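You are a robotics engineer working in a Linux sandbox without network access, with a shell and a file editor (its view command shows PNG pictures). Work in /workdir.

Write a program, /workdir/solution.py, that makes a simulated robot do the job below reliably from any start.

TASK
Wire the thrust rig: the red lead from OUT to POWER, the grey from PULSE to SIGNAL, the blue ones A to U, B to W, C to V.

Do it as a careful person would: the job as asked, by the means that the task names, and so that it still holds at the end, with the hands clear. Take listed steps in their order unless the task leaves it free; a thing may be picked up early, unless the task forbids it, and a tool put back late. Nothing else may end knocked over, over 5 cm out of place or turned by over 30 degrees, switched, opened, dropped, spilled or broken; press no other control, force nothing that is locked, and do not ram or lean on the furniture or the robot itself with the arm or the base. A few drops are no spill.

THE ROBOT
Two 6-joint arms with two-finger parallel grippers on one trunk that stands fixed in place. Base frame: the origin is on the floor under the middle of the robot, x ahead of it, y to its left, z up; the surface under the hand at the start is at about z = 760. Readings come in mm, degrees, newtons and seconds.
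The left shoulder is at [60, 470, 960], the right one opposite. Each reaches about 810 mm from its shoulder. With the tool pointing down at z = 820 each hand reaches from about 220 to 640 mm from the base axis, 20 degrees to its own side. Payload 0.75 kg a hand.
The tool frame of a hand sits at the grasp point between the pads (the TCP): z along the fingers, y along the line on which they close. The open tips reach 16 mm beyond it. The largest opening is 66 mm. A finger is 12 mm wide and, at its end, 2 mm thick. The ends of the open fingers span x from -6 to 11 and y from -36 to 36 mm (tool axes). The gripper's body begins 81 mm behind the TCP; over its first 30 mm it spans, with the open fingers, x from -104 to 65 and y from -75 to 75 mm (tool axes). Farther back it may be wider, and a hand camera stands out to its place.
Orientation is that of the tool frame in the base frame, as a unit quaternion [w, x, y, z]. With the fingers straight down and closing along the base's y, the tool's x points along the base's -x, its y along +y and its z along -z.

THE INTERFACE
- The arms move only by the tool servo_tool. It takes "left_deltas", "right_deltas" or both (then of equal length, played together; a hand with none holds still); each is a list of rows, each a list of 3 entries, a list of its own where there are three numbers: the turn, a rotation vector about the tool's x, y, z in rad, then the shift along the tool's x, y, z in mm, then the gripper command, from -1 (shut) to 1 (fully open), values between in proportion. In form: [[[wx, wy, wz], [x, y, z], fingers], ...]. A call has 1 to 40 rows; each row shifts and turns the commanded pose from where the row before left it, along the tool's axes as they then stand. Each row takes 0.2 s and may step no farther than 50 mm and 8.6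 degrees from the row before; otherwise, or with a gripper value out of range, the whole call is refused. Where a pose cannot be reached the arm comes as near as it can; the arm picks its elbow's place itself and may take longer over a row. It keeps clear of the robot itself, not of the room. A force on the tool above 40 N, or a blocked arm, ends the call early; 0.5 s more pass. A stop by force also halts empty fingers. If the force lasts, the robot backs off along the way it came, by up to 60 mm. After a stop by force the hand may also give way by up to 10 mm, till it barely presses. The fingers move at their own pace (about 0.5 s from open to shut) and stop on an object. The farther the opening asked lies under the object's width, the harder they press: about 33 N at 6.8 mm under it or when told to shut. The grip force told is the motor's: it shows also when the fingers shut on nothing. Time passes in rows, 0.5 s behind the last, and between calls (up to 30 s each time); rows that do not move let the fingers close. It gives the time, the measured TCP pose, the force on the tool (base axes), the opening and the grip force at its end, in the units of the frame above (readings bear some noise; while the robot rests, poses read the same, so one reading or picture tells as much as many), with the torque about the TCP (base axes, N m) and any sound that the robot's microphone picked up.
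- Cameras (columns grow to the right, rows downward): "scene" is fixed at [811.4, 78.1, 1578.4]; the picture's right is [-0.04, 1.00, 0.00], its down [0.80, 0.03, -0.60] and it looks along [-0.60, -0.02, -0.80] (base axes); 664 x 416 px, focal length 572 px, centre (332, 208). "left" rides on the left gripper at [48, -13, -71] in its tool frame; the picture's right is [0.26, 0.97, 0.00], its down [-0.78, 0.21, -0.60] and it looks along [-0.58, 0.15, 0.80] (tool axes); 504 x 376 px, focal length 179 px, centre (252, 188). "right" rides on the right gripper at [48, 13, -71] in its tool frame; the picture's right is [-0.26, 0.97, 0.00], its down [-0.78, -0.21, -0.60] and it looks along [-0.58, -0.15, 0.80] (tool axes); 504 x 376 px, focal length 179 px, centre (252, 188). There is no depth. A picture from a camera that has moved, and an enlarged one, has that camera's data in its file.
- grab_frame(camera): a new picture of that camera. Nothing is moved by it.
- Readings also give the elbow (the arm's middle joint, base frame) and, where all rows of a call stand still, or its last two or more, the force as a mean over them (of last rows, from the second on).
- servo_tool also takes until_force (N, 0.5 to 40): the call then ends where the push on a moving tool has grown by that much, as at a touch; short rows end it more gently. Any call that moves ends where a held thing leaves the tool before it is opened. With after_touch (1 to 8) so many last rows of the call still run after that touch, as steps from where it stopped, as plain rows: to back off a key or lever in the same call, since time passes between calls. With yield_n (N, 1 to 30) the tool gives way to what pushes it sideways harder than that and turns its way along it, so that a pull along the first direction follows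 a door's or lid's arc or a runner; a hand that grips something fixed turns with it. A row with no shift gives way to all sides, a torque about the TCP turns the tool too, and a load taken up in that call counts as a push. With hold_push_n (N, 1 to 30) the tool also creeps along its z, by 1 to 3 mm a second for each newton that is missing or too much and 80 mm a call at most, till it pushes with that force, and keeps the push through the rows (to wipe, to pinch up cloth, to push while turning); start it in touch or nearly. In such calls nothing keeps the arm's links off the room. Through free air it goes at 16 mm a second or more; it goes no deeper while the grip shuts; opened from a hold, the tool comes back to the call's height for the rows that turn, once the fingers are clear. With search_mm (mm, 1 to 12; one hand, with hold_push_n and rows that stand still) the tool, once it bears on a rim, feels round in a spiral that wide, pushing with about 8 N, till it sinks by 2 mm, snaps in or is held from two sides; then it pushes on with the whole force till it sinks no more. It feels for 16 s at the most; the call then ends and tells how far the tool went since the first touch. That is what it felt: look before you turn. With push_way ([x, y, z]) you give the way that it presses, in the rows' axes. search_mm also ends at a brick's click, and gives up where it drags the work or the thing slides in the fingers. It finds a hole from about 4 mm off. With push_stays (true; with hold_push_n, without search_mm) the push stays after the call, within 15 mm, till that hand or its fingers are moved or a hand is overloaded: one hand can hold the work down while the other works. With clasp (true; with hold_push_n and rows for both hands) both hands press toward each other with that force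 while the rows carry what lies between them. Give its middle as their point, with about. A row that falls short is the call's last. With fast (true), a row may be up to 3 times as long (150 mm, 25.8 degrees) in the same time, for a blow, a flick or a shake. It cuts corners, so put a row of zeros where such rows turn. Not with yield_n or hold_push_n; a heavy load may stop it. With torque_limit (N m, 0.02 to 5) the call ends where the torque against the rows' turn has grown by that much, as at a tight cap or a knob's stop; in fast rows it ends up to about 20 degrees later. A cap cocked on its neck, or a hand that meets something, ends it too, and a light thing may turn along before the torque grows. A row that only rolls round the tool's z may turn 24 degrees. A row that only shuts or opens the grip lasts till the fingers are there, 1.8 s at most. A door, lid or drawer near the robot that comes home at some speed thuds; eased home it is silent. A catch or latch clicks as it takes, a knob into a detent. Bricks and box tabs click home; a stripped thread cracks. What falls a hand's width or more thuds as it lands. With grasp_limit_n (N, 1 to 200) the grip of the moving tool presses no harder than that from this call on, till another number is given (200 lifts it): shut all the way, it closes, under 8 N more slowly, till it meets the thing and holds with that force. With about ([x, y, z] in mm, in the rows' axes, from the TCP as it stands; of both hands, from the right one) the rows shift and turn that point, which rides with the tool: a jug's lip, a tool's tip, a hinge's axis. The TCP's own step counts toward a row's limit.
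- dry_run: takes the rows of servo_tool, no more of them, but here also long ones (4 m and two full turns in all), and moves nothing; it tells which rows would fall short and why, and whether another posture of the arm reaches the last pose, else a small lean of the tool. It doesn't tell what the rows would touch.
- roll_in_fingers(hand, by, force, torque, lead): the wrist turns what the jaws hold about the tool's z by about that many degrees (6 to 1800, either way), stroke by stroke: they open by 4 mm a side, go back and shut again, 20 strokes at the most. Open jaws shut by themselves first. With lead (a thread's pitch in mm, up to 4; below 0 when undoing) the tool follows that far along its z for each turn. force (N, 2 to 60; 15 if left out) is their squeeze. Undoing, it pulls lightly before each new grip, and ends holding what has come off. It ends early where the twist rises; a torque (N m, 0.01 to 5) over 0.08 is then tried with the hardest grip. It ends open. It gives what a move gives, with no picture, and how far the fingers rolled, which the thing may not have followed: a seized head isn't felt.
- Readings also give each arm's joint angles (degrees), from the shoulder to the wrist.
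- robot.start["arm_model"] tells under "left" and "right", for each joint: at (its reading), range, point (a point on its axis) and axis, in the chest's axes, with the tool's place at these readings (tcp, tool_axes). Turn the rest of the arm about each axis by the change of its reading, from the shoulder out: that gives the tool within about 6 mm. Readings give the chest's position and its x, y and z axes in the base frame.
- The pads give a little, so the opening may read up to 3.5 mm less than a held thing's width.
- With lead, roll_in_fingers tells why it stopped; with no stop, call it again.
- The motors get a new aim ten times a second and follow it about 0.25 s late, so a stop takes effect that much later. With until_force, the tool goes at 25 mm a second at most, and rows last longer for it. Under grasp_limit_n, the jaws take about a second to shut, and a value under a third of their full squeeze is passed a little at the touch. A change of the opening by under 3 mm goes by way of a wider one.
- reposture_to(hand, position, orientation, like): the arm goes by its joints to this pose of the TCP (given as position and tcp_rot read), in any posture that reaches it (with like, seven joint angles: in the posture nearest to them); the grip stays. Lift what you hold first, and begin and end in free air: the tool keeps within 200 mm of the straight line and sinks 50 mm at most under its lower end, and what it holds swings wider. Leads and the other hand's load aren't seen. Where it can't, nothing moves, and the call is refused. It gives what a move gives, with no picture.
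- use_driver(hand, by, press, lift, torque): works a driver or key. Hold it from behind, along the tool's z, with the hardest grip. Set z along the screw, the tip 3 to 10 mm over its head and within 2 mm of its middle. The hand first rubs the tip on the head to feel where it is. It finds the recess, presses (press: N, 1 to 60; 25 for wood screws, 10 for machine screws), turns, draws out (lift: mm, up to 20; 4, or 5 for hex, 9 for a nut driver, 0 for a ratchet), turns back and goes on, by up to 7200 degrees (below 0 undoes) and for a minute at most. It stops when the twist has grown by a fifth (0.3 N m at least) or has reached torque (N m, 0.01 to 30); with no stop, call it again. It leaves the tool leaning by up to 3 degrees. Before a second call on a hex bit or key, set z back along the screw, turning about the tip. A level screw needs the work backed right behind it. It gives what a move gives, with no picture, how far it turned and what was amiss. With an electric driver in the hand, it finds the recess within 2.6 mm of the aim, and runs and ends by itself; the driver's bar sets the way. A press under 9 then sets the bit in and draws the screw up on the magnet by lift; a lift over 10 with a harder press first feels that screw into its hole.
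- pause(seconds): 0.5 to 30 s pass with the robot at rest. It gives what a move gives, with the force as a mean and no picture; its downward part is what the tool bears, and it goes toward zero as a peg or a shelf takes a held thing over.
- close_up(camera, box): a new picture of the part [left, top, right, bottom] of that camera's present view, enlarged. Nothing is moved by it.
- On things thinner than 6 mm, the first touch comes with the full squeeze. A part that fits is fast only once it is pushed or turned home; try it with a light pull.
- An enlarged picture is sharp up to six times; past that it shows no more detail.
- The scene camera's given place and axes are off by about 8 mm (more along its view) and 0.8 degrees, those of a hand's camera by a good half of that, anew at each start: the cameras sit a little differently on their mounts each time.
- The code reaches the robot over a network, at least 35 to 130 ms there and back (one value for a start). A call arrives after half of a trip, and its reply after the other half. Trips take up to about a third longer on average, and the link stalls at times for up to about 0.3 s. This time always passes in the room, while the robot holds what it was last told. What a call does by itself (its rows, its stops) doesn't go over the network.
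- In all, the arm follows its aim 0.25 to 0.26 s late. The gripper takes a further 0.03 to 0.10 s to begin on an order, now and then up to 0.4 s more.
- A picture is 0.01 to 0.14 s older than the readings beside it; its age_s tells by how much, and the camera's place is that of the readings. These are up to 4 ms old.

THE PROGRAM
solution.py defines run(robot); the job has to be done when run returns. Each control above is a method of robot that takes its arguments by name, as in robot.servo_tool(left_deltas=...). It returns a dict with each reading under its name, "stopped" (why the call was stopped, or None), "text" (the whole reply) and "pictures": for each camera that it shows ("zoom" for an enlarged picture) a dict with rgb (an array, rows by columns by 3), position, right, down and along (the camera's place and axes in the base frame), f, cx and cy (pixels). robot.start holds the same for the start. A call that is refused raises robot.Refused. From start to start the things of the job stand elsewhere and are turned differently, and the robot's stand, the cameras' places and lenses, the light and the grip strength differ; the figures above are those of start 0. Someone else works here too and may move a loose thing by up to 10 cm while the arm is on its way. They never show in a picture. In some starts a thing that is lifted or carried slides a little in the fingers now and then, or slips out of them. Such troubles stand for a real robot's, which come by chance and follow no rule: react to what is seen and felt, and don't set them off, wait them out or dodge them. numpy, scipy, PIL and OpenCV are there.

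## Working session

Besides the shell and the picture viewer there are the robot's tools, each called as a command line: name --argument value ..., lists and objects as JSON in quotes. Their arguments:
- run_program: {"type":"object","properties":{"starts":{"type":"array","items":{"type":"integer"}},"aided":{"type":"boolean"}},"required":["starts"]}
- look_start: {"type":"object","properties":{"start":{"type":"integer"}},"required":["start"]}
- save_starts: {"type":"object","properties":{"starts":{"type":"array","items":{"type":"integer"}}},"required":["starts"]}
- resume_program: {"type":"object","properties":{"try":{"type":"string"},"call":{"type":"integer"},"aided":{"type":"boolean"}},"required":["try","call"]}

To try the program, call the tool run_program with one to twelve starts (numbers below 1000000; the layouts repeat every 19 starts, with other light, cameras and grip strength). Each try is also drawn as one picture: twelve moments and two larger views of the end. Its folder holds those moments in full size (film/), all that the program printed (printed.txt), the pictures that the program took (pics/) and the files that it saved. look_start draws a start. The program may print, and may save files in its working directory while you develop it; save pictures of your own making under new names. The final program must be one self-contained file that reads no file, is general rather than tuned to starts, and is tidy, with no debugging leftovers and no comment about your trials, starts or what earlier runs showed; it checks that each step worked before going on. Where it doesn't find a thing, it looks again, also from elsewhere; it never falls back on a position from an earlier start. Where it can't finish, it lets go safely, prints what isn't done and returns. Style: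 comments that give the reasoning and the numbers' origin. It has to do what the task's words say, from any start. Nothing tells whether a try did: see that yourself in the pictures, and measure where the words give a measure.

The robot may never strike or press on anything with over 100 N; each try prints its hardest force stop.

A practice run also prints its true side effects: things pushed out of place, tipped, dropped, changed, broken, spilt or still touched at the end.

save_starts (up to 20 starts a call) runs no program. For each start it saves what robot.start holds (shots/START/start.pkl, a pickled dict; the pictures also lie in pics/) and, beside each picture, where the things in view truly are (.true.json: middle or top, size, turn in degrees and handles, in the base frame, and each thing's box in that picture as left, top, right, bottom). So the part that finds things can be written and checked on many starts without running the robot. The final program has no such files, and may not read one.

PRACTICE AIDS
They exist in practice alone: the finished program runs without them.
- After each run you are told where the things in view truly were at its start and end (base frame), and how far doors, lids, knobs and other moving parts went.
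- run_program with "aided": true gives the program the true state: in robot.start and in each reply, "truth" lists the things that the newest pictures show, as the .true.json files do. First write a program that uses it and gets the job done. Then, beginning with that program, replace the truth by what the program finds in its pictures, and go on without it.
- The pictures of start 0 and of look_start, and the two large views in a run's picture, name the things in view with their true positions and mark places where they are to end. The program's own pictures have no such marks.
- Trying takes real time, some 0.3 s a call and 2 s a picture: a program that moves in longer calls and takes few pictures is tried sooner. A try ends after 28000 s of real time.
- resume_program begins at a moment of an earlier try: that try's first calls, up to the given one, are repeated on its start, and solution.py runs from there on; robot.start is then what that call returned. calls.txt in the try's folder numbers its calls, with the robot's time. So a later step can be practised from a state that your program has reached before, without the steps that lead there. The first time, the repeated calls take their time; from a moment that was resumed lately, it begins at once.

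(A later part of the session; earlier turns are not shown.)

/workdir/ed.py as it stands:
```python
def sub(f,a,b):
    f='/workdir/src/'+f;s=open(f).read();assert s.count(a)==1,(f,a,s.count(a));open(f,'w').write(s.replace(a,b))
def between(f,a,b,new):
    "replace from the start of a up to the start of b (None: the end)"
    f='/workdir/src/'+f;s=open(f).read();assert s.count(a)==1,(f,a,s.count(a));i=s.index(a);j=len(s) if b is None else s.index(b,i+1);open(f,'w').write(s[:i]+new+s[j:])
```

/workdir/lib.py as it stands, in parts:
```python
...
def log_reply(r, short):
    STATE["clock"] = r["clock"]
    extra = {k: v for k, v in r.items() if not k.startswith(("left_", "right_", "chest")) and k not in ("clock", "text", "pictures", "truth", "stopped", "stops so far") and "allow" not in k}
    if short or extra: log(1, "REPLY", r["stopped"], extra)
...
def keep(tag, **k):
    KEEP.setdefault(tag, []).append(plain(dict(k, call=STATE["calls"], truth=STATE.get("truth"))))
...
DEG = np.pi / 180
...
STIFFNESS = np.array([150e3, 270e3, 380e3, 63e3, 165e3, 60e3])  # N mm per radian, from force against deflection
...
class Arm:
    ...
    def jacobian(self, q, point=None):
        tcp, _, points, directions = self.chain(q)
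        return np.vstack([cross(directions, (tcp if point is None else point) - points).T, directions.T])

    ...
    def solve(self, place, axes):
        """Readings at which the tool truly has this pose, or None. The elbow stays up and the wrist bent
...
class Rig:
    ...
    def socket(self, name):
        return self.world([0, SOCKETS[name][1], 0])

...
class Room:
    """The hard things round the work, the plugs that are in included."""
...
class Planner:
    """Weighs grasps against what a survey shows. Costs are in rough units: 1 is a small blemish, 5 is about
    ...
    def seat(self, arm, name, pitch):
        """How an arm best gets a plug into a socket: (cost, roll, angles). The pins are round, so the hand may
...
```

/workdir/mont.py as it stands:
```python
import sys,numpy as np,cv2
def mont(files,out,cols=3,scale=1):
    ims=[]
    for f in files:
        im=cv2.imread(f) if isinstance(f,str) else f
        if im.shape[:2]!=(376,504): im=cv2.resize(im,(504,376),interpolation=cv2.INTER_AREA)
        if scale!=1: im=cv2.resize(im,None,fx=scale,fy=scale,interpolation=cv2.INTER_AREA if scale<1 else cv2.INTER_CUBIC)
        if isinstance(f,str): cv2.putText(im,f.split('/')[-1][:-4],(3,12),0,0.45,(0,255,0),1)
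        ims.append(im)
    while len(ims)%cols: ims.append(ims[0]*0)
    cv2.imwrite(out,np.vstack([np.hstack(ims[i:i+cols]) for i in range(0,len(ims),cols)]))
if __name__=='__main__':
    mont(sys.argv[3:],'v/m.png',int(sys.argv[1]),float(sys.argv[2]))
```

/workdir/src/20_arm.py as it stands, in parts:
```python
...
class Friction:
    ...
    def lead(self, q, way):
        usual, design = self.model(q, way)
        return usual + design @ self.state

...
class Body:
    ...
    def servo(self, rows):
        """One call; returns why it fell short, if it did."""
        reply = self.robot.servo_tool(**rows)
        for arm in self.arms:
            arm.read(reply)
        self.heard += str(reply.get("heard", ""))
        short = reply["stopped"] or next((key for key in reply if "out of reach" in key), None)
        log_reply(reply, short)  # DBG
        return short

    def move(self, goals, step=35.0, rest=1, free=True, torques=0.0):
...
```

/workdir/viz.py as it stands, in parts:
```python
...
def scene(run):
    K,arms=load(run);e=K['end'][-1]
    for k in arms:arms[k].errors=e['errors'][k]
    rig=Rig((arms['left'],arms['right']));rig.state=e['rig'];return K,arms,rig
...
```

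View /workdir/v/m.png

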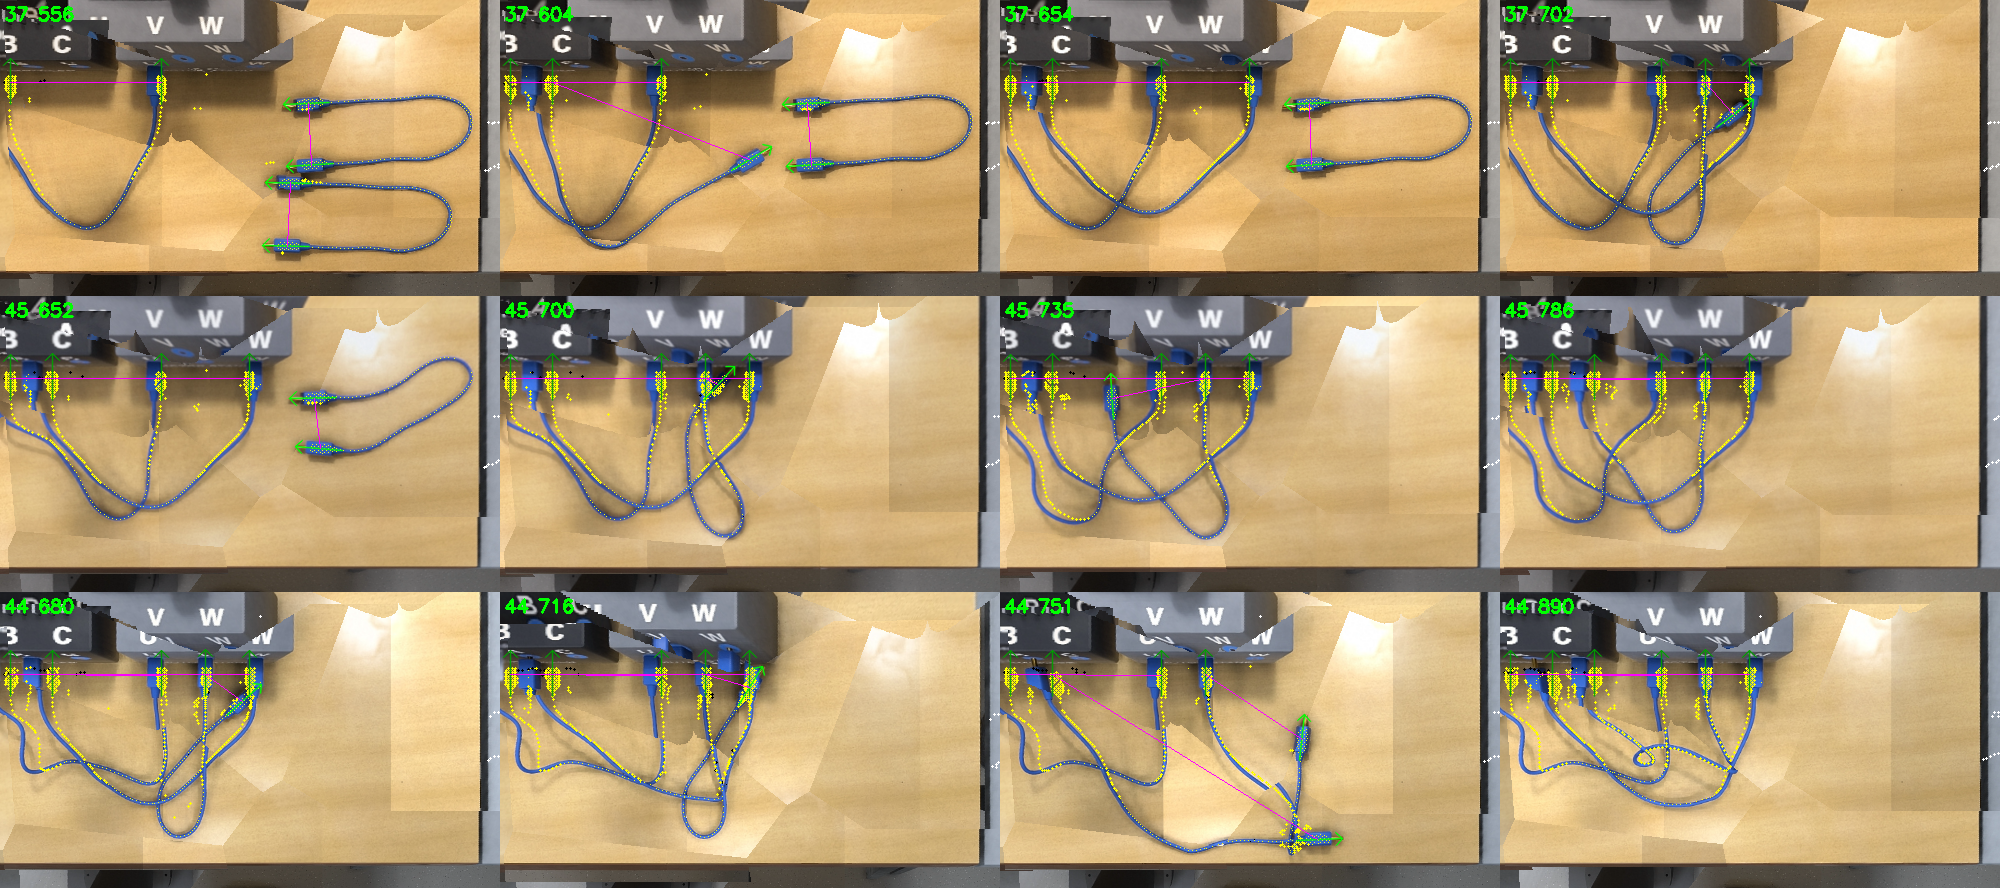

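```bash
cd /workdir; f(){ awk -F'[][ ]+' -v a=$2 -v b=$3 '$2>=a && $2<=b && $1<2' runs/018_start$1/log.txt | grep -v SURVEY | sed 's/  */ /g' | cut -c1-200; echo; }; f 40 384 460; f 39 421 460; f 42 458 482; f 43 570 584
```

```text
0 [384 453s] PLUG PULSE [-87.37 257.66] cost 3.82 left pitch 14 open 20 pad [-9. 0.7] lean -12 roll 0
1 [386 465s] hover [ 1.42 -0.7 -0.54] 5.96 [-1.57 -0.78] 0.87
1 [388 467s] hover [ 1.55 -0.61 -1. ] 5.50 [-2.99 -0.6 ] 0.80
1 [389 469s] down [-0.27 0.29 0.19]
0 [391 471s] width 12.00
1 [395 478s] held [-0.1 0.68 3.69] [ 0.16 -7.01 -0.38] 0.99 12.00
1 [397 481s] advance [-8.5 0. 0. ] 0.00 -> [-8.5 1.09 -0.53] [ 1.08 1.1 -1.29] [-11.3 9.3 2.6] snap
1 [398 483s] advance [-5 0 0] 0.00 -> [-4.78 0.47 0.3 ] [ 0.95 0.82 -1.14] [-14.5 12. 1. ] snap
1 [399 483s] pin [-0. 0.16 -0.4 ] [np.float64(8.758353750811956), np.float64(0.0)]
1 [400 484s] advance [-3. 0. 0.] 0.00 -> [-2.98 -0.32 -0.25] [ 0.95 0.81 -1.04] [-13.1 13. 2. ] snap
1 [401 485s] advance [-1.2 0. 0. ] 0.00 -> [-1.56 0.03 -0.23] [ 0.83 0.79 -0.84] [-13.1 11.6 1.3] snap
1 [402 487s] advance [4. 0. 0.] 0.00 -> [ 3.21 -0.11 0.34] [ 0.73 0.86 -0.48] [-15.3 13.4 2.5] snap
1 [403 489s] advance [12.5 0. 0. ] 0 -> [ 7.54 -0.06 -0.15] [0.66 1.01 0.05] [-23. 17.5 6.4] 
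1 [404 491s] advance [15.5 0. 0. ] 7 -> [ 9.7 -0.28 -0.47] [1. 1.32 0.47] [-26.5 12.2 7.8] 
1 [405 494s] REPLY stopped in row 11 (left hand): the force on the tool passed its limit at 40 N (the readings are from after the stop); the commanded pose is now the measured one {'stopped in row 11 
0 [406 495s] TROUBLE a move ended early: stopped in row 11 (left hand): the force on the tool passed its limit at 40 N (the readings are from after the stop); the commanded pose is now the measured on
1 [407 496s] REPLY stopped in row 4 (left hand): the force on the tool passed its limit at 40 N (the readings are from after the stop); the commanded pose is now the measured one {'stopped in row 4 (l
0 [436 514s] PLUG PULSE [-30.78 156.3 ] cost 0.00 left pitch 20 open 26 pad [-13. -2.] lean 0 roll 0
1 [438 524s] hover [ 2.1 0.62 -0.74] 5.76 [-3.27 -0.17] 0.92
1 [440 526s] hover [ 2.07 0.5 -0.43] 6.07 [-5.44 -0.82] 0.78
1 [441 528s] down [-0.33 -0.38 -0.54]
0 [443 530s] width 12.00
1 [447 536s] held [0.64 1.12 0.55] [-0.01 0.18 -0.21] 0.84 12.00
1 [449 539s] advance [-8.5 0. 0. ] 0.00 -> [-8.63 -0.8 0.45] [ 0.76 0.94 -1.08] [-7.6 7.7 4.1] 
1 [450 540s] advance [-5 0 0] 0.00 -> [-3.93 0.43 0.13] [ 0.78 0.8 -0.95] [-10.5 10.2 4.3] 
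1 [451 540s] pin None [np.float64(0.8631891590737506), np.float64(0.0)]
1 [452 541s] advance [-3. 0. 0.] 0.00 -> [-3.71 0.37 -0.58] [ 0.79 0.84 -0.92] [-11.3 10.4 3.8] 
1 [453 543s] advance [-1.2 0. 0. ] 0.00 -> [-1.37 -0.11 -0.29] [ 0.67 0.74 -0.88] [-10.8 11.1 3.7] 
1 [454 544s] advance [4. 0. 0.] 0.00 -> [ 2.77 -0.66 -0.02] [ 0.46 0.67 -0.77] [-11.9 12.7 3.7] 
1 [455 546s] advance [12.5 0. 0. ] 0 -> [ 3.52 -1.46 -2.04] [0.21 1.15 0.19] [-28.1 18.4 9.8] 
1 [456 549s] REPLY stopped in row 10 (left hand): the force on the tool passed its limit at 40 N (the readings are from after the stop); the commanded pose is now the measured one {'stopped in row 10 
0 [457 550s] TROUBLE a move ended early: stopped in row 10 (left hand): the force on the tool passed its limit at 40 N (the readings are from after the stop); the commanded pose is now the measured on

0 [421 512s] PLUG PULSE [-87.81 258.21] cost 2.86 left pitch 14 open 20 pad [-9. -2.] lean -11 roll 0
1 [423 524s] hover [ 0.44 -0.56 -1.34] 7.52 [-4.21 -1.66] 0.95
1 [425 526s] hover [ 0.97 0.03 -2.98] 5.88 [-4.91 -0.63] 0.92
1 [426 528s] down [1. 0.2 0.04]
0 [428 530s] width 11.90
1 [432 538s] held [-0.08 0.08 3.46] [ 0.07 -7.12 -0.14] 0.96 11.90
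1 [434 541s] advance [-8.5 0. 0. ] 0.00 -> [-9.43 1.12 -1.27] [ 0.79 1.17 -1.55] [-13.2 10.5 3. ] snap
1 [435 543s] advance [-5 0 0] 0.00 -> [-4.31 -0.73 -0.11] [ 0.36 0.75 -1.46] [-8. 7.4 3.9] snap
1 [436 543s] pin [ 0.01 0.45 -0.4 ] [np.float64(9.612524359311497), np.float64(0.0)]
1 [437 544s] advance [-3. 0. 0.] 0.00 -> [-2.94 -0.41 -0.27] [ 0.28 0.65 -1.47] [-14.4 11.4 1.4] snap
1 [438 545s] advance [-1.2 0. 0. ] 0.00 -> [ 0.19 -2.03 -0.16] [-0.04 0.53 -1.29] [-15.3 11.3 1.9] snap
1 [439 547s] advance [4. 0. 0.] 0.00 -> [ 1.54 -1.34 -0.31] [-0.11 0.78 -0.87] [-13.2 8.5 4.7] snap
1 [440 549s] advance [7. 0. 0.] 0.00 -> [ 1.78 -1.34 -0.43] [-0.44 0.97 -0.34] [-22.2 14.2 4.1] snap
1 [442 551s] advance [-8. -1.34 -0.43] 0.00 -> [-7.62 -0.06 -2.9 ] [ 0.24 1.54 -0.88] [ 15. -12.1 -6.3] snap
1 [444 552s] held [ 0.17 -0.31 0.86] [ 0.12 -1.85 -0.29] 0.90 11.90
1 [446 555s] advance [-8.5 0. 0. ] 0.00 -> [-9.28 1.34 -0.42] [ 0.87 1.2 -1.32] [-14.6 11.4 3.2] snap
1 [447 557s] advance [-5 0 0] 0.00 -> [-3.86 -1.77 0.82] [ 0.65 0.86 -1.34] [-15.3 11.1 0.5] snap
1 [448 557s] pin [-0.01 0.31 -1. ] [np.float64(9.754410299049155), np.float64(0.0)]
1 [449 558s] advance [-3. 0. 0.] 0.00 -> [-2.96 0.95 -0.23] [ 0.68 1.19 -1.29] [ 1. -1.7 -2.1] snap
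1 [450 559s] advance [-1.2 0. 0. ] 0.00 -> [-1.12 -0.72 -0.31] [ 0.48 1.15 -1.33] [-15.5 11.5 1.4] snap
1 [451 561s] advance [4. 0. 0.] 0.00 -> [ 1.5 -0.1 -0.29] [ 0.24 1.25 -1.12] [-16.2 12.1 2.1] snap
1 [452 563s] advance [7. 0. 0.] 0.00 -> [ 4.59 -0.3 0.33] [ 0.3 1.25 -0.79] [-18.7 13.6 4.6] snap
1 [453 565s] advance [12.5 0. 0. ] 0 -> [ 7.28 -0.35 0.09] [ 0.24 1.43 -0.4 ] [-16.9 11.3 5.4] 
1 [454 567s] advance [15.5 0. 0. ] 7 -> [ 9.64 -0.7 -0.17] [0.35 2.08 0.03] [-35.1 19. 7.9] 
1 [455 570s] advance [15.5 0. 0. ] 12 -> [ 9.85 -0.77 -0.26] [0.45 2.52 0.13] [-20.5 1.9 7.5] 
1 [456 573s] advance [15.5 0. 0. ] 17 -> [10.01 -0.99 -0.24] [0.61 2.82 0.18] [-32.3 8.4 5.5] 
1 [457 576s] REPLY stopped in row 12 (left hand): the force on the tool passed its limit at 40 N (the readings are from after the stop); the commanded pose is now the measured one {'stopped in row 12 
0 [458 577s] TROUBLE a move ended early: stopped in row 12 (left hand): the force on the tool passed its limit at 40 N (the readings are from after the stop); the commanded pose is now the measured on
1 [459 578s] REPLY stopped in row 4 (left hand): the force on the tool passed its limit at 40 N (the readings are from after the stop); the commanded pose is now the measured one {'stopped in row 4 (l

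1 [458 538s] first end 0.80
0 [458 538s] PLUG A [-146.96 -49.34] cost 0.80 right pitch 20 open 26 pad [-13. 0.7] lean 9 roll 21
1 [460 549s] hover [-0.29 0.59 -0.11] 5.71 [4.05 4.15] 0.91
1 [462 551s] hover [ 0.12 0.82 -0.88] 4.93 [5.11 1.77] 0.94
1 [463 553s] down [-0.05 0.14 -0.34]
0 [465 555s] width 11.90
1 [469 562s] held [ 2.28 -0.7 1.53] [-0.05 -0.23 0.54] 0.93 11.90
1 [471 565s] advance [-8.5 0. 0. ] 0.00 -> [-7.81 -0.06 -0.68] [-1. 1.22 0.82] [-13.5 -10.8 3.5] snap
1 [472 566s] advance [-5 0 0] 0.00 -> [-4.97 0.83 0.6 ] [-0.72 0.99 0.71] [-14.4 -11. 1.6] snap
1 [473 566s] pin [-0.02 0.42 -0.7 ] [np.float64(11.765345937939994), np.float64(0.4505784471372157)]
1 [474 568s] advance [-3. 0. 0.] 0.00 -> [-2.84 0.27 -0.35] [-0.82 1.01 0.7 ] [-15. -10.6 1.6] snap
1 [475 569s] advance [-1.2 0. 0. ] 0.00 -> [-0.82 -0.09 -0.23] [-0.86 0.96 0.78] [-15.2 -10.9 2.5] snap
1 [476 571s] advance [4. 0. 0.] 0.00 -> [ 2.52 0.77 -0.16] [-0.74 1.06 0.78] [-16.7 -11.3 1.6] snap
1 [477 572s] advance [10.5 0. 0. ] 0 -> [ 6.65 1.1 -0.34] [-0.41 1.28 0.26] [-22. -13.6 5.9] 
1 [478 575s] advance [13.5 0. 0. ] 7 -> [ 8.35 1.34 -0.36] [-0.25 1.59 -0.17] [-28.5 -13.7 6.5] 
1 [479 578s] advance [13.5 0. 0. ] 12 -> [ 9.26 1.28 -0.78] [-0.18 2.13 -0.39] [-35.4 -14.9 5.2] 
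1 [480 582s] REPLY stopped in row 15 (right hand): the force on the tool passed its limit at 40 N (the readings are from after the stop); the commanded pose is now the measured one {'stopped in row 15
0 [481 582s] TROUBLE a move ended early: stopped in row 15 (right hand): the force on the tool passed its limit at 40 N (the readings are from after the stop); the commanded pose is now the measured o

1 [570 713s] advance [-8.5 0. 0. ] 0.00 -> [-8.28 0.71 -0.05] [-0.9 1.66 0.38] [-13.3 -9.6 4.6] snap
1 [571 714s] advance [-5 0 0] 0.00 -> [-5.7 0.32 -0. ] [-0.68 1.44 0.22] [-10. -8.3 4. ] snap
1 [572 714s] pin [-0.03 1.06 -0.49] [np.float64(8.31302092205662), np.float64(0.0)]
1 [573 716s] advance [-3. 0. 0.] 0.00 -> [-2.55 0.19 -0.22] [-0.6 1.2 0.2] [-11.1 -8.4 3.2] snap
1 [574 717s] advance [-1.2 0. 0. ] 0.00 -> [-0.96 0.47 -0.02] [-0.53 1.24 0.17] [-13.3 -11.4 4.1] snap
1 [575 719s] advance [4. 0. 0.] 0.00 -> [ 2.69 0.32 -0.47] [-0.27 0.93 0.01] [-13.6 -10.9 4.3] snap
1 [576 721s] advance [10.5 0. 0. ] 0 -> [ 7.26 0.86 -0.83] [-0.05 0.86 -0.02] [-19.1 -15.3 5.5] 
1 [577 723s] advance [13.5 0. 0. ] 7 -> [ 8.9 1.46 -0.94] [ 0.13 1.06 -0.2 ] [-26.4 -14.3 5.9] 
1 [578 726s] advance [13.5 0. 0. ] 12 -> [ 9.42 1.39 -1.1 ] [ 0.2 1.38 -0.2 ] [-26.9 -8.5 7. ] 
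1 [579 730s] advance [13.5 0. 0. ] 17 -> [11.45 1.37 -1.09] [ 0.39 1.27 -0.11] [-24. -2.3 3.2] 
1 [580 735s] advance [13.5 0. 0. ] 21 -> [11.81 1.34 -1.12] [ 0.47 1.41 -0.01] [-28.6 -0.6 -1.9] 
1 [582 737s] REPLY stopped in row 7 (right hand): the force on the tool passed its limit at 40 N (the readings are from after the stop); the commanded pose is now the measured one {'stopped in row 7 (
0 [583 738s] TROUBLE a move ended early: stopped in row 7 (right hand): the force on the tool passed its limit at 40 N (the readings are from after the stop); the commanded pose is now the measured on
```

```bash
cd /workdir && cat > /tmp/fr.py <<'E'
import sys;sys.path.insert(0,'/workdir')
from viz import *
K,arms,rig=scene('runs/018_start40');room=Room(rig)
for n in ('OUT','PULSE','SIGNAL','A','W'):
    P=Planner(room,None,[]);b=min(((*P.seat(a,n,20*DEG),a) for a in rig.arms),key=lambda x:x[0]);a=b[3];q=b[2]
    J=a.jacobian(q,rig.socket(n));G=np.linalg.inv(J).T
    fr=np.array([.15,.65,.42,.15,.25,.2])*DEG*STIFFNESS
    print(n,a.side,(q/DEG).round());print(' friction force per joint',(G[:3]*fr).T.round(1).tolist())
    print(' dq/dx deg/mm',(np.linalg.solve(J[:3,:3],[1,0,0])/DEG).round(3),' with 1,2,5',(np.linalg.solve(J[:3][:,[0,1,4]],[1,0,0])/DEG).round(3),'force per mm',(G[:3]@(STIFFNESS*np.r_[np.linalg.solve(J[:3,:3],[1,0,0]),0,0,0])).round(1),'deg/10N',(J[0]*10/STIFFNESS/DEG).round(2))
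E
python3 /tmp/fr.py; cat ins.py; sed -n 403,407p runs/018_start40/calls.txt | cut -c1-300
```

```text
OUT left [ 36.  27. 105. -23.  35.  56.]
 friction force per joint [[-0.6, -0.8, -0.0], [6.0, -4.3, -6.8], [-10.2, 7.3, -1.1], [0.2, -0.0, 0.2], [0.8, -1.2, 1.7], [-0.6, -0.3, -0.4]]
 dq/dx deg/mm [-0.07  0.1  -0.16]  with 1,2,5 [-0.11  0.03 -0.28] force per mm [ 5.1 -3.1 -0.6] deg/10N [-0.91 -0.29 -0.5  -0.8  -0.42  0.07]
PULSE left [ 45.  36.  89. -23.  45.  63.]
 friction force per joint [[-0.6, -0.6, -0.0], [6.0, -5.9, -5.8], [-10.4, 10.3, -1.2], [0.2, -0.1, 0.1], [0.8, -1.5, 1.5], [-0.5, -0.1, -0.3]]
 dq/dx deg/mm [-0.08  0.09 -0.16]  with 1,2,5 [-0.11  0.02 -0.24] force per mm [ 5.1 -4.5 -0.4] deg/10N [-1.26 -0.25 -0.4  -1.07 -0.35  0.08]
SIGNAL left [ 50.  44.  74. -12.  41.  63.]
 friction force per joint [[-0.6, -0.5, -0.0], [6.4, -7.6, -5.3], [-11.3, 13.4, -1.1], [0.2, 0.0, 0.1], [1.2, -1.8, 1.5], [-0.5, -0.2, -0.1]]
 dq/dx deg/mm [-0.07  0.09 -0.16]  with 1,2,5 [-0.09  0.03 -0.23] force per mm [ 5.6 -6.  -0.4] deg/10N [-1.69 -0.23 -0.33 -1.   -0.35  0.08]
A right [51. 44. 77. -7. 31. 58.]
 friction force per joint [[-0.6, 0.5, -0.0], [6.0, 7.3, -5.6], [-10.8, -13.1, -0.8], [0.3, -0.1, 0.1], [1.2, 1.7, 1.5], [-0.6, 0.3, -0.1]]
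 dq/dx deg/mm [-0.07  0.09 -0.16]  with 1,2,5 [-0.08  0.04 -0.24] force per mm [ 5.2  5.7 -0.5] deg/10N [-1.74 -0.22 -0.33 -0.85 -0.36 -0.07]
W right [ 35.  25. 109. -24.  31.  52.]
 friction force per joint [[-0.6, 0.8, -0.0], [6.0, 4.1, -7.0], [-10.0, -6.9, -1.2], [0.3, -0.0, 0.3], [0.8, 1.2, 1.8], [-0.7, 0.4, -0.4]]
 dq/dx deg/mm [-0.07  0.1  -0.16]  with 1,2,5 [-0.12  0.03 -0.29] force per mm [ 5.1  3.  -0.6] deg/10N [-0.83 -0.29 -0.51 -0.82 -0.42 -0.07]
"""ins.py run-glob : one line per insertion attempt"""
import sys,re,glob
for d in sorted(sum([glob.glob('runs/'+a) for a in sys.argv[1:]],[])):
    cur=[]
    def out(res):
        if not cur:return
        pre=[c for c in cur if c[0]<0];post=[c for c in cur if c[0]>0]
        if post:print(d[5:].replace('_start','/'),post[0][5],res,'pin',pin,'pre',pre[-1][2],'|',' '.join('%.1f'%c[2][0] for c in post),'|',post[-1][2][1:],'ang',post[-1][3],'dF',[round(a-b) for a,b in zip(post[-1][4],pre[-1][4])])
        cur.clear()
    for l in open(d+'/log.txt'):
        if ' advance ' in l:
            g=re.findall(r'\[([^\]]*)\]',l);v=[[round(float(x),1) for x in s.split()] for s in g[1:5]]
            cur.append((v[0][0],0,v[1],v[2],v[3],g[0].split()[0]))
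            if v[0][0]==-8:cur.pop();out('MISS')
        elif '] pin ' in l:pin=None if 'pin None' in l else [round(float(x),1) for x in re.findall(r'\[([^\]]*)\]',l)[1].split()][1:]
        elif 'SEATED' in l:out(' '.join(l.split()[4:]))
        elif 'TROUBLE' in l:out('TROUBLE')
403 488.7 s servo_tool
404 490.9 s servo_tool
405 493.8 s servo_tool
406 494.7 s servo_tool
407 496.0 s servo_tool
```

```bash
cd /workdir && python3 - <<'E'
from ed import *
sub('20_arm.py','''        log_reply(reply, short)  # DBG
''','''        log_reply(reply, short)  # DBG
        keep("raw", **{a.side: np.r_[a.aim, a.q, a.force, reply[a.side + "_ft_torque"], a.friction.lead(a.q, np.zeros(6))] for a in self.arms}, heard=reply.get("heard"), short=short)  # DBG
''')
E
cat > exp/grey.py <<'E'
LEADS=(("PULSE","SIGNAL"),)
E
python3 build.py exp/grey.py; python3 ins.py '018_start39' '018_start4[067]' | grep -v "OUT\|POWER\| [ABCUVW] " | cut -c1-190 | head -40
```

```text
018/39 378 MISS pin [-0.1, 0.0] pre [-1.4, 0.4, -0.3] | 1.0 1.3 | [-0.5, -0.5] ang [0.9, 0.8, 0.3] dF [-2, -2, 7]
018/39 390 SIGNAL 1 12 pin [-0.1, -0.4] pre [-2.1, 0.6, 1.1] | 2.8 8.0 10.3 13.6 | [-0.8, -0.4] ang [0.6, 1.4, 0.9] dF [-5, -10, 3]
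018/39 439 MISS pin [0.5, -0.4] pre [0.2, -2.0, -0.2] | 1.5 1.8 | [-1.3, -0.4] ang [-0.4, 1.0, -0.3] dF [-7, 3, 2]
018/39 451 TROUBLE pin [0.3, -1.0] pre [-1.1, -0.7, -0.3] | 1.5 4.6 7.3 9.6 9.8 10.0 | [-1.0, -0.2] ang [0.6, 2.8, 0.2] dF [-17, -3, 4]
018/39 506 MISS pin [0.0, -0.2] pre [-0.4, -0.3, 0.2] | 0.8 1.4 | [-0.7, -1.1] ang [0.2, 1.2, 0.1] dF [-10, 5, 7]
018/39 518 MISS pin [0.2, -0.4] pre [-0.1, -0.2, 0.1] | 0.6 1.2 | [-1.4, -0.5] ang [0.4, 1.6, -0.3] dF [-11, 5, 5]
018/39 530 MISS pin None pre [-2.4, 1.0, -0.8] | 0.8 1.1 | [-0.9, -0.1] ang [-0.1, 0.9, 0.1] dF [-31, 23, 15]
018/39 542 MISS pin [0.3, -1.6] pre [-0.0, -0.2, 0.5] | 0.8 1.3 | [-0.9, -1.1] ang [0.2, 1.0, -0.4] dF [-11, 5, 3]
018/39 554 TROUBLE pin None pre [-1.1, 0.4, 1.9] | 2.1 | [-0.4, 0.2] ang [-0.2, 0.3, -0.3] dF [-10, 6, 2]
018/39 603 MISS pin [0.3, -0.4] pre [-0.8, -0.5, 0.2] | 0.3 0.7 | [-0.5, -0.4] ang [1.5, 1.0, 0.2] dF [1, -6, 8]
018/39 615 MISS pin None pre [-1.5, 0.8, -1.4] | 0.0 | [-0.1, -1.9] ang [0.4, 0.7, 0.4] dF [-14, 9, -1]
018/39 626 MISS pin None pre [-1.7, -0.3, 0.4] | 1.1 1.5 | [-1.1, 0.8] ang [0.4, 1.2, -0.6] dF [-9, 3, 4]
018/39 638 MISS pin None pre [-0.9, 0.1, 0.4] | 1.0 1.2 | [-1.2, 0.3] ang [0.2, 1.4, 0.1] dF [-11, 4, 5]
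018/39 650 MISS pin None pre [-2.5, 1.7, 0.6] | 1.0 1.5 | [-1.1, 0.7] ang [0.2, 1.5, 0.3] dF [-8, 3, 2]
018/39 662 MISS pin None pre [0.1, 1.0, 0.5] | 1.2 1.5 | [-1.1, 1.0] ang [-0.0, 1.1, -0.4] dF [-10, 4, 3]
018/39 674 MISS pin None pre [-2.0, 2.1, 0.8] | 0.9 0.6 | [0.4, -1.2] ang [1.0, 1.6, 1.3] dF [-4, -1, 5]
018/39 724 MISS pin [-0.1, -1.0] pre [-0.9, -0.5, -0.1] | 2.0 2.7 | [-1.3, -1.8] ang [0.3, 0.7, 0.8] dF [-12, 4, 9]
018/39 736 MISS pin [-0.1, -1.6] pre [-0.9, 0.0, -0.5] | 2.9 6.2 9.6 9.9 10.8 11.2 | [-0.7, -1.1] ang [0.2, 1.2, 1.5] dF [-18, -6, 0]
018/39 752 TROUBLE pin [-0.3, -2.0] pre [0.0, -0.9, -0.4] | 2.5 6.8 9.4 9.7 10.1 | [-0.7, -1.3] ang [0.9, 0.8, 1.8] dF [-23, 1, 2]
018/39 805 PULSE 0 12 pin [-0.1, -0.6] pre [-1.8, -0.9, -0.1] | 2.0 8.3 12.5 14.4 | [-0.7, -0.7] ang [-0.2, 0.3, 0.9] dF [-9, -6, 2]
018/39 854 MISS pin None pre [-1.2, 0.1, 0.5] | 2.0 2.7 | [1.0, -1.3] ang [-0.5, 1.9, 0.2] dF [-16, -14, 5]
018/39 916 MISS pin None pre [-2.3, -1.0, 0.8] | -0.2 | [0.5, -0.4] ang [-1.0, 1.3, 0.7] dF [0, 2, 4]
018/39 927 MISS pin [-0.5, -0.6] pre [-0.7, -0.3, -0.0] | 0.1 | [0.5, -2.2] ang [-0.7, 0.4, 0.0] dF [-7, -3, 3]
018/39 1169 MISS pin [-1.5, 0.6] pre [-1.4, -0.2, -0.3] | -1.4 | [1.8, -1.5] ang [-0.8, 0.9, 1.6] dF [0, 3, 2]
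018/39 1180 MISS pin [-1.5, 0.0] pre [-0.8, 0.2, -0.6] | -0.5 | [1.6, -2.0] ang [-0.8, 1.0, 0.5] dF [-4, 0, 2]
018/40 293 MISS pin None pre [-1.2, 0.7, -0.7] | 1.4 1.6 | [-0.7, -1.1] ang [0.1, 0.9, 0.2] dF [-7, 6, 4]
018/40 354 SIGNAL 0 7 pin [0.3, -0.1] pre [-0.4, -0.4, -0.0] | 2.8 8.6 13.7 | [-0.6, 0.5] ang [0.5, -0.2, 0.2] dF [-24, 13, 2]
018/40 402 TROUBLE pin [0.2, -0.4] pre [-1.6, 0.0, -0.2] | 3.2 7.5 9.7 | [-0.3, -0.5] ang [1.0, 1.3, 0.5] dF [-13, 1, 6]
018/40 454 TROUBLE pin None pre [-1.4, -0.1, -0.3] | 2.8 3.5 | [-1.5, -2.0] ang [0.2, 1.1, 0.2] dF [-17, 7, 6]
018/40 504 MISS pin [-0.6, -0.8] pre [-1.3, -0.7, -0.4] | 1.8 2.4 | [-1.2, -0.4] ang [-0.1, 0.8, 0.1] dF [-22, 13, 5]
018/40 516 TROUBLE pin [-0.3, -1.4] pre [-1.4, -0.0, -0.7] | 3.8 7.9 9.2 | [0.1, -0.4] ang [0.3, 0.7, 0.9] dF [-19, 7, 5]
018/40 567 TROUBLE pin [0.0, -1.0] pre [-0.8, -0.2, -0.4] | 3.0 8.0 9.8 10.9 | [-0.5, 0.1] ang [0.5, 1.2, 0.8] dF [-22, 4, 3]
018/40 619 MISS pin [-0.3, -1.0] pre [-0.6, -0.7, -0.6] | 1.4 1.7 | [-0.6, -0.8] ang [-0.1, 0.9, -0.2] dF [-8, 2, 2]
018/40 631 TROUBLE pin [-0.1, -1.0] pre [-1.2, -0.0, -0.1] | 3.6 7.5 9.6 | [-0.5, -0.0] ang [0.2, 0.4, 0.2] dF [-16, 4, 6]
018/40 682 MISS pin [-0.1, -0.8] pre [-2.0, 0.4, -1.2] | 2.6 3.2 | [-1.3, -0.6] ang [0.3, 1.6, 0.2] dF [-28, 20, 20]
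018/40 694 PULSE 1 21 pin [-0.3, -0.8] pre [-1.7, -0.5, 1.2] | 3.2 8.8 11.0 11.2 13.7 15.2 | [-0.2, -0.8] ang [1.3, 0.6, 0.8] dF [-26, 2, 2]
018/40 942 TROUBLE pin [0.3, -0.8] pre [-1.1, 0.0, 0.2] | 3.8 7.7 9.7 9.8 | [-0.1, -1.0] ang [-0.7, 0.7, -0.5] dF [-17, -1, 4]
018/46 257 MISS pin [0.0, -0.4] pre [-0.6, -0.2, -0.9] | 2.9 3.1 | [-1.5, -0.5] ang [0.2, 0.1, 0.2] dF [-10, 9, 3]
018/46 318 MISS pin [-0.0, -0.8] pre [-1.5, 0.1, 0.4] | 1.6 1.8 2.5 | [-2.1, -1.0] ang [0.7, 1.3, -0.3] dF [-13, 10, 8]
018/46 331 MISS pin None pre [-1.9, 0.2, 0.3] | 1.2 1.3 | [-3.0, -3.1] ang [0.5, 1.4, -0.6] dF [-7, 2, 2]
```

run_program --starts '[39,40,47]'

```text
start 39: the program ran to its end; ended at 273 s after 216 calls; force stops 0; side effects: none; picture: runs/019_start39/film.png
truly, at the start (base frame, mm): red rig lead middle [453.0, 235.0, 762.0]; red rig plug middle [429.0, 325.0, 766.0], turned 127.0 degrees; red rig plug middle [466.0, 340.0, 766.0], turned 64.0 degrees; grey rig lead middle [351.0, 248.0, 762.0]; grey rig plug middle [327.0, 351.0, 766.0], turned 77.0 degrees; grey rig plug middle [367.0, 353.0, 766.0], turned 104.0 degrees; blue rig lead middle [369.0, -82.0, 762.0]; blue rig plug middle [342.0, 20.0, 766.0], turned 78.0 degrees; blue rig plug middle [382.0, 23.0, 766.0], turned 106.0 degrees; blue rig lead middle [436.0, -269.0, 762.0]; blue rig plug middle [398.0, -171.0, 766.0], turned 84.0 degrees; blue rig plug middle [438.0, -164.0, 766.0], turned 112.0 degrees; blue rig lead middle [310.0, -231.0, 762.0]; blue rig plug middle [297.0, -127.0, 766.0], turned 71.0 degrees; blue rig plug middle [337.0, -129.0, 766.0], turned 99.0 degrees; steel washer middle [655.0, -384.0, 775.0], turned -90.0 degrees
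truly, at the end (base frame, mm): red rig lead middle [453.0, 235.0, 762.0]; red rig plug middle [429.0, 325.0, 766.0], turned 121.0 degrees; red rig plug middle [466.0, 340.0, 766.0], turned 65.0 degrees; grey rig lead middle [363.0, 88.0, 779.0]; grey rig plug middle [464.0, 145.0, 796.0], turned -133.0 degrees; grey rig plug middle [464.0, 32.0, 796.0], turned -91.0 degrees; blue rig lead middle [369.0, -82.0, 762.0]; blue rig plug middle [342.0, 20.0, 766.0], turned 78.0 degrees; blue rig plug middle [382.0, 23.0, 766.0], turned 106.0 degrees; blue rig lead middle [436.0, -269.0, 762.0]; blue rig plug middle [398.0, -171.0, 766.0], turned 84.0 degrees; blue rig plug middle [438.0, -164.0, 766.0], turned 112.0 degrees; blue rig lead middle [310.0, -231.0, 762.0]; blue rig plug middle [297.0, -127.0, 766.0], turned 71.0 degrees; blue rig plug middle [337.0, -129.0, 766.0], turned 99.0 degrees; motor arm middle [383.0, -554.0, 754.0], turned 2.0 degrees
truly, parts that move: transmitter bind button slides from 0 (shut) to 2 (open) mm: -0 at the start, -0 to -0 on the way, -0 at the end; fourth motor turns from 0 (shut) to 360 (open) degrees: 0 at the start, 0 to 0 on the way, 0 at the end
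All five leads are wired.

start 40: the program ran to its end; ended at 430 s after 359 calls; force stops 4, the hardest at 40 N; side effects: none; picture: runs/019_start40/film.png
truly, at the start (base frame, mm): red rig lead middle [440.0, 233.0, 762.0]; red rig plug middle [449.0, 323.0, 766.0], turned 109.0 degrees; red rig plug middle [489.0, 325.0, 766.0], turned 23.0 degrees; grey rig lead middle [291.0, 156.0, 762.0]; grey rig plug middle [308.0, 262.0, 766.0], turned 34.0 degrees; grey rig plug middle [345.0, 248.0, 766.0], turned 63.0 degrees; blue rig lead middle [340.0, -88.0, 762.0]; blue rig plug middle [319.0, 15.0, 766.0], turned 76.0 degrees; blue rig plug middle [359.0, 15.0, 766.0], turned 103.0 degrees; blue rig lead middle [419.0, -248.0, 762.0]; blue rig plug middle [402.0, -144.0, 766.0], turned 73.0 degrees; blue rig plug middle [442.0, -145.0, 766.0], turned 101.0 degrees; blue rig lead middle [319.0, -154.0, 763.0]; blue rig plug middle [306.0, -49.0, 766.0], turned 16.0 degrees; blue rig plug middle [346.0, -52.0, 766.0], turned -70.0 degrees; sponge middle [625.0, -25.0, 769.0]
truly, at the end (base frame, mm): red rig lead middle [440.0, 233.0, 762.0]; red rig plug middle [449.0, 323.0, 766.0], turned 78.0 degrees; red rig plug middle [489.0, 325.0, 766.0], turned 23.0 degrees; grey rig lead middle [363.0, 88.0, 779.0]; grey rig plug middle [463.0, 145.0, 796.0], turned -127.0 degrees; grey rig plug middle [464.0, 32.0, 796.0], turned -90.0 degrees; blue rig lead middle [340.0, -88.0, 762.0]; blue rig plug middle [319.0, 15.0, 766.0], turned 77.0 degrees; blue rig plug middle [359.0, 15.0, 766.0], turned 103.0 degrees; blue rig lead middle [419.0, -248.0, 762.0]; blue rig plug middle [402.0, -144.0, 766.0], turned 73.0 degrees;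 blue rig plug middle [442.0, -145.0, 766.0], turned 101.0 degrees; blue rig lead middle [319.0, -154.0, 763.0]; blue rig plug middle [306.0, -49.0, 766.0], turned 16.0 degrees; blue rig plug middle [346.0, -52.0, 766.0], turned -70.0 degrees; motor arm middle [383.0, -554.0, 754.0], turned 2.0 degrees
truly, parts that move: transmitter bind button slides from 0 (shut) to 2 (open) mm: -0 at the start, -0 to -0 on the way, -0 at the end; fourth motor turns from 0 (shut) to 360 (open) degrees: 0 at the start, 0 to 0 on the way, 0 at the end
All five leads are wired.

start 47: the program ran to its end; ended at 575 s after 473 calls; force stops 3, the hardest at 40 N; side effects: none; picture: runs/019_start47/film.png
truly, at the start (base frame, mm): red rig lead middle [441.0, 85.0, 762.0]; red rig plug middle [388.0, 168.0, 766.0], turned 143.0 degrees; red rig plug middle [421.0, 190.0, 766.0], turned 118.0 degrees; grey rig lead middle [295.0, 105.0, 762.0]; grey rig plug middle [304.0, 211.0, 766.0], turned 56.0 degrees; grey rig plug middle [343.0, 200.0, 766.0], turned 84.0 degrees; blue rig lead middle [406.0, -37.0, 762.0]; blue rig plug middle [362.0, 58.0, 766.0], turned 88.0 degrees; blue rig plug middle [401.0, 68.0, 766.0], turned 116.0 degrees; blue rig lead middle [402.0, -259.0, 762.0]; blue rig plug middle [390.0, -154.0, 766.0], turned 70.0 degrees; blue rig plug middle [430.0, -157.0, 766.0], turned 98.0 degrees; blue rig lead middle [294.0, -312.0, 762.0]; blue rig plug middle [323.0, -211.0, 766.0], turned 32.0 degrees; blue rig plug middle [359.0, -229.0, 766.0], turned 47.0 degrees; fourth propeller nut middle [605.0, 378.0, 869.0], turned -90.0 degrees
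truly, at the end (base frame, mm): red rig lead middle [438.0, 85.0, 762.0]; red rig plug middle [388.0, 168.0, 766.0], turned -159.0 degrees; red rig plug middle [421.0, 190.0, 766.0], turned 132.0 degrees; grey rig lead middle [335.0, 118.0, 771.0]; grey rig plug middle [463.0, 145.0, 796.0], turned -144.0 degrees; grey rig plug middle [392.0, 25.0, 767.0], turned 160.0 degrees; blue rig lead middle [406.0, -37.0, 762.0]; blue rig plug middle [362.0, 59.0, 766.0], turned 144.0 degrees; blue rig plug middle [401.0, 68.0, 766.0], turned -179.0 degrees; blue rig lead middle [402.0, -259.0, 762.0]; blue rig plug middle [390.0, -154.0, 766.0], turned 70.0 degrees; blue rig plug middle [430.0, -157.0, 766.0], turned 98.0 degrees; blue rig lead middle [294.0, -312.0, 762.0]; blue rig plug middle [323.0, -211.0, 766.0], turned 32.0 degrees; blue rig plug middle [359.0, -229.0, 766.0], turned 47.0 degrees; motor arm middle [383.0, -554.0, 754.0], turned 2.0 degrees
truly, parts that move: transmitter bind button slides from 0 (shut) to 2 (open) mm: -0 at the start, -0 to -0 on the way, -0 at the end; fourth motor turns from 0 (shut) to 360 (open) degrees: 0 at the start, 0 to 0 on the way, 0 at the end
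Not wired: PULSE to SIGNAL. Last trouble: it is not clear which plug is meant for SIGNAL.
```

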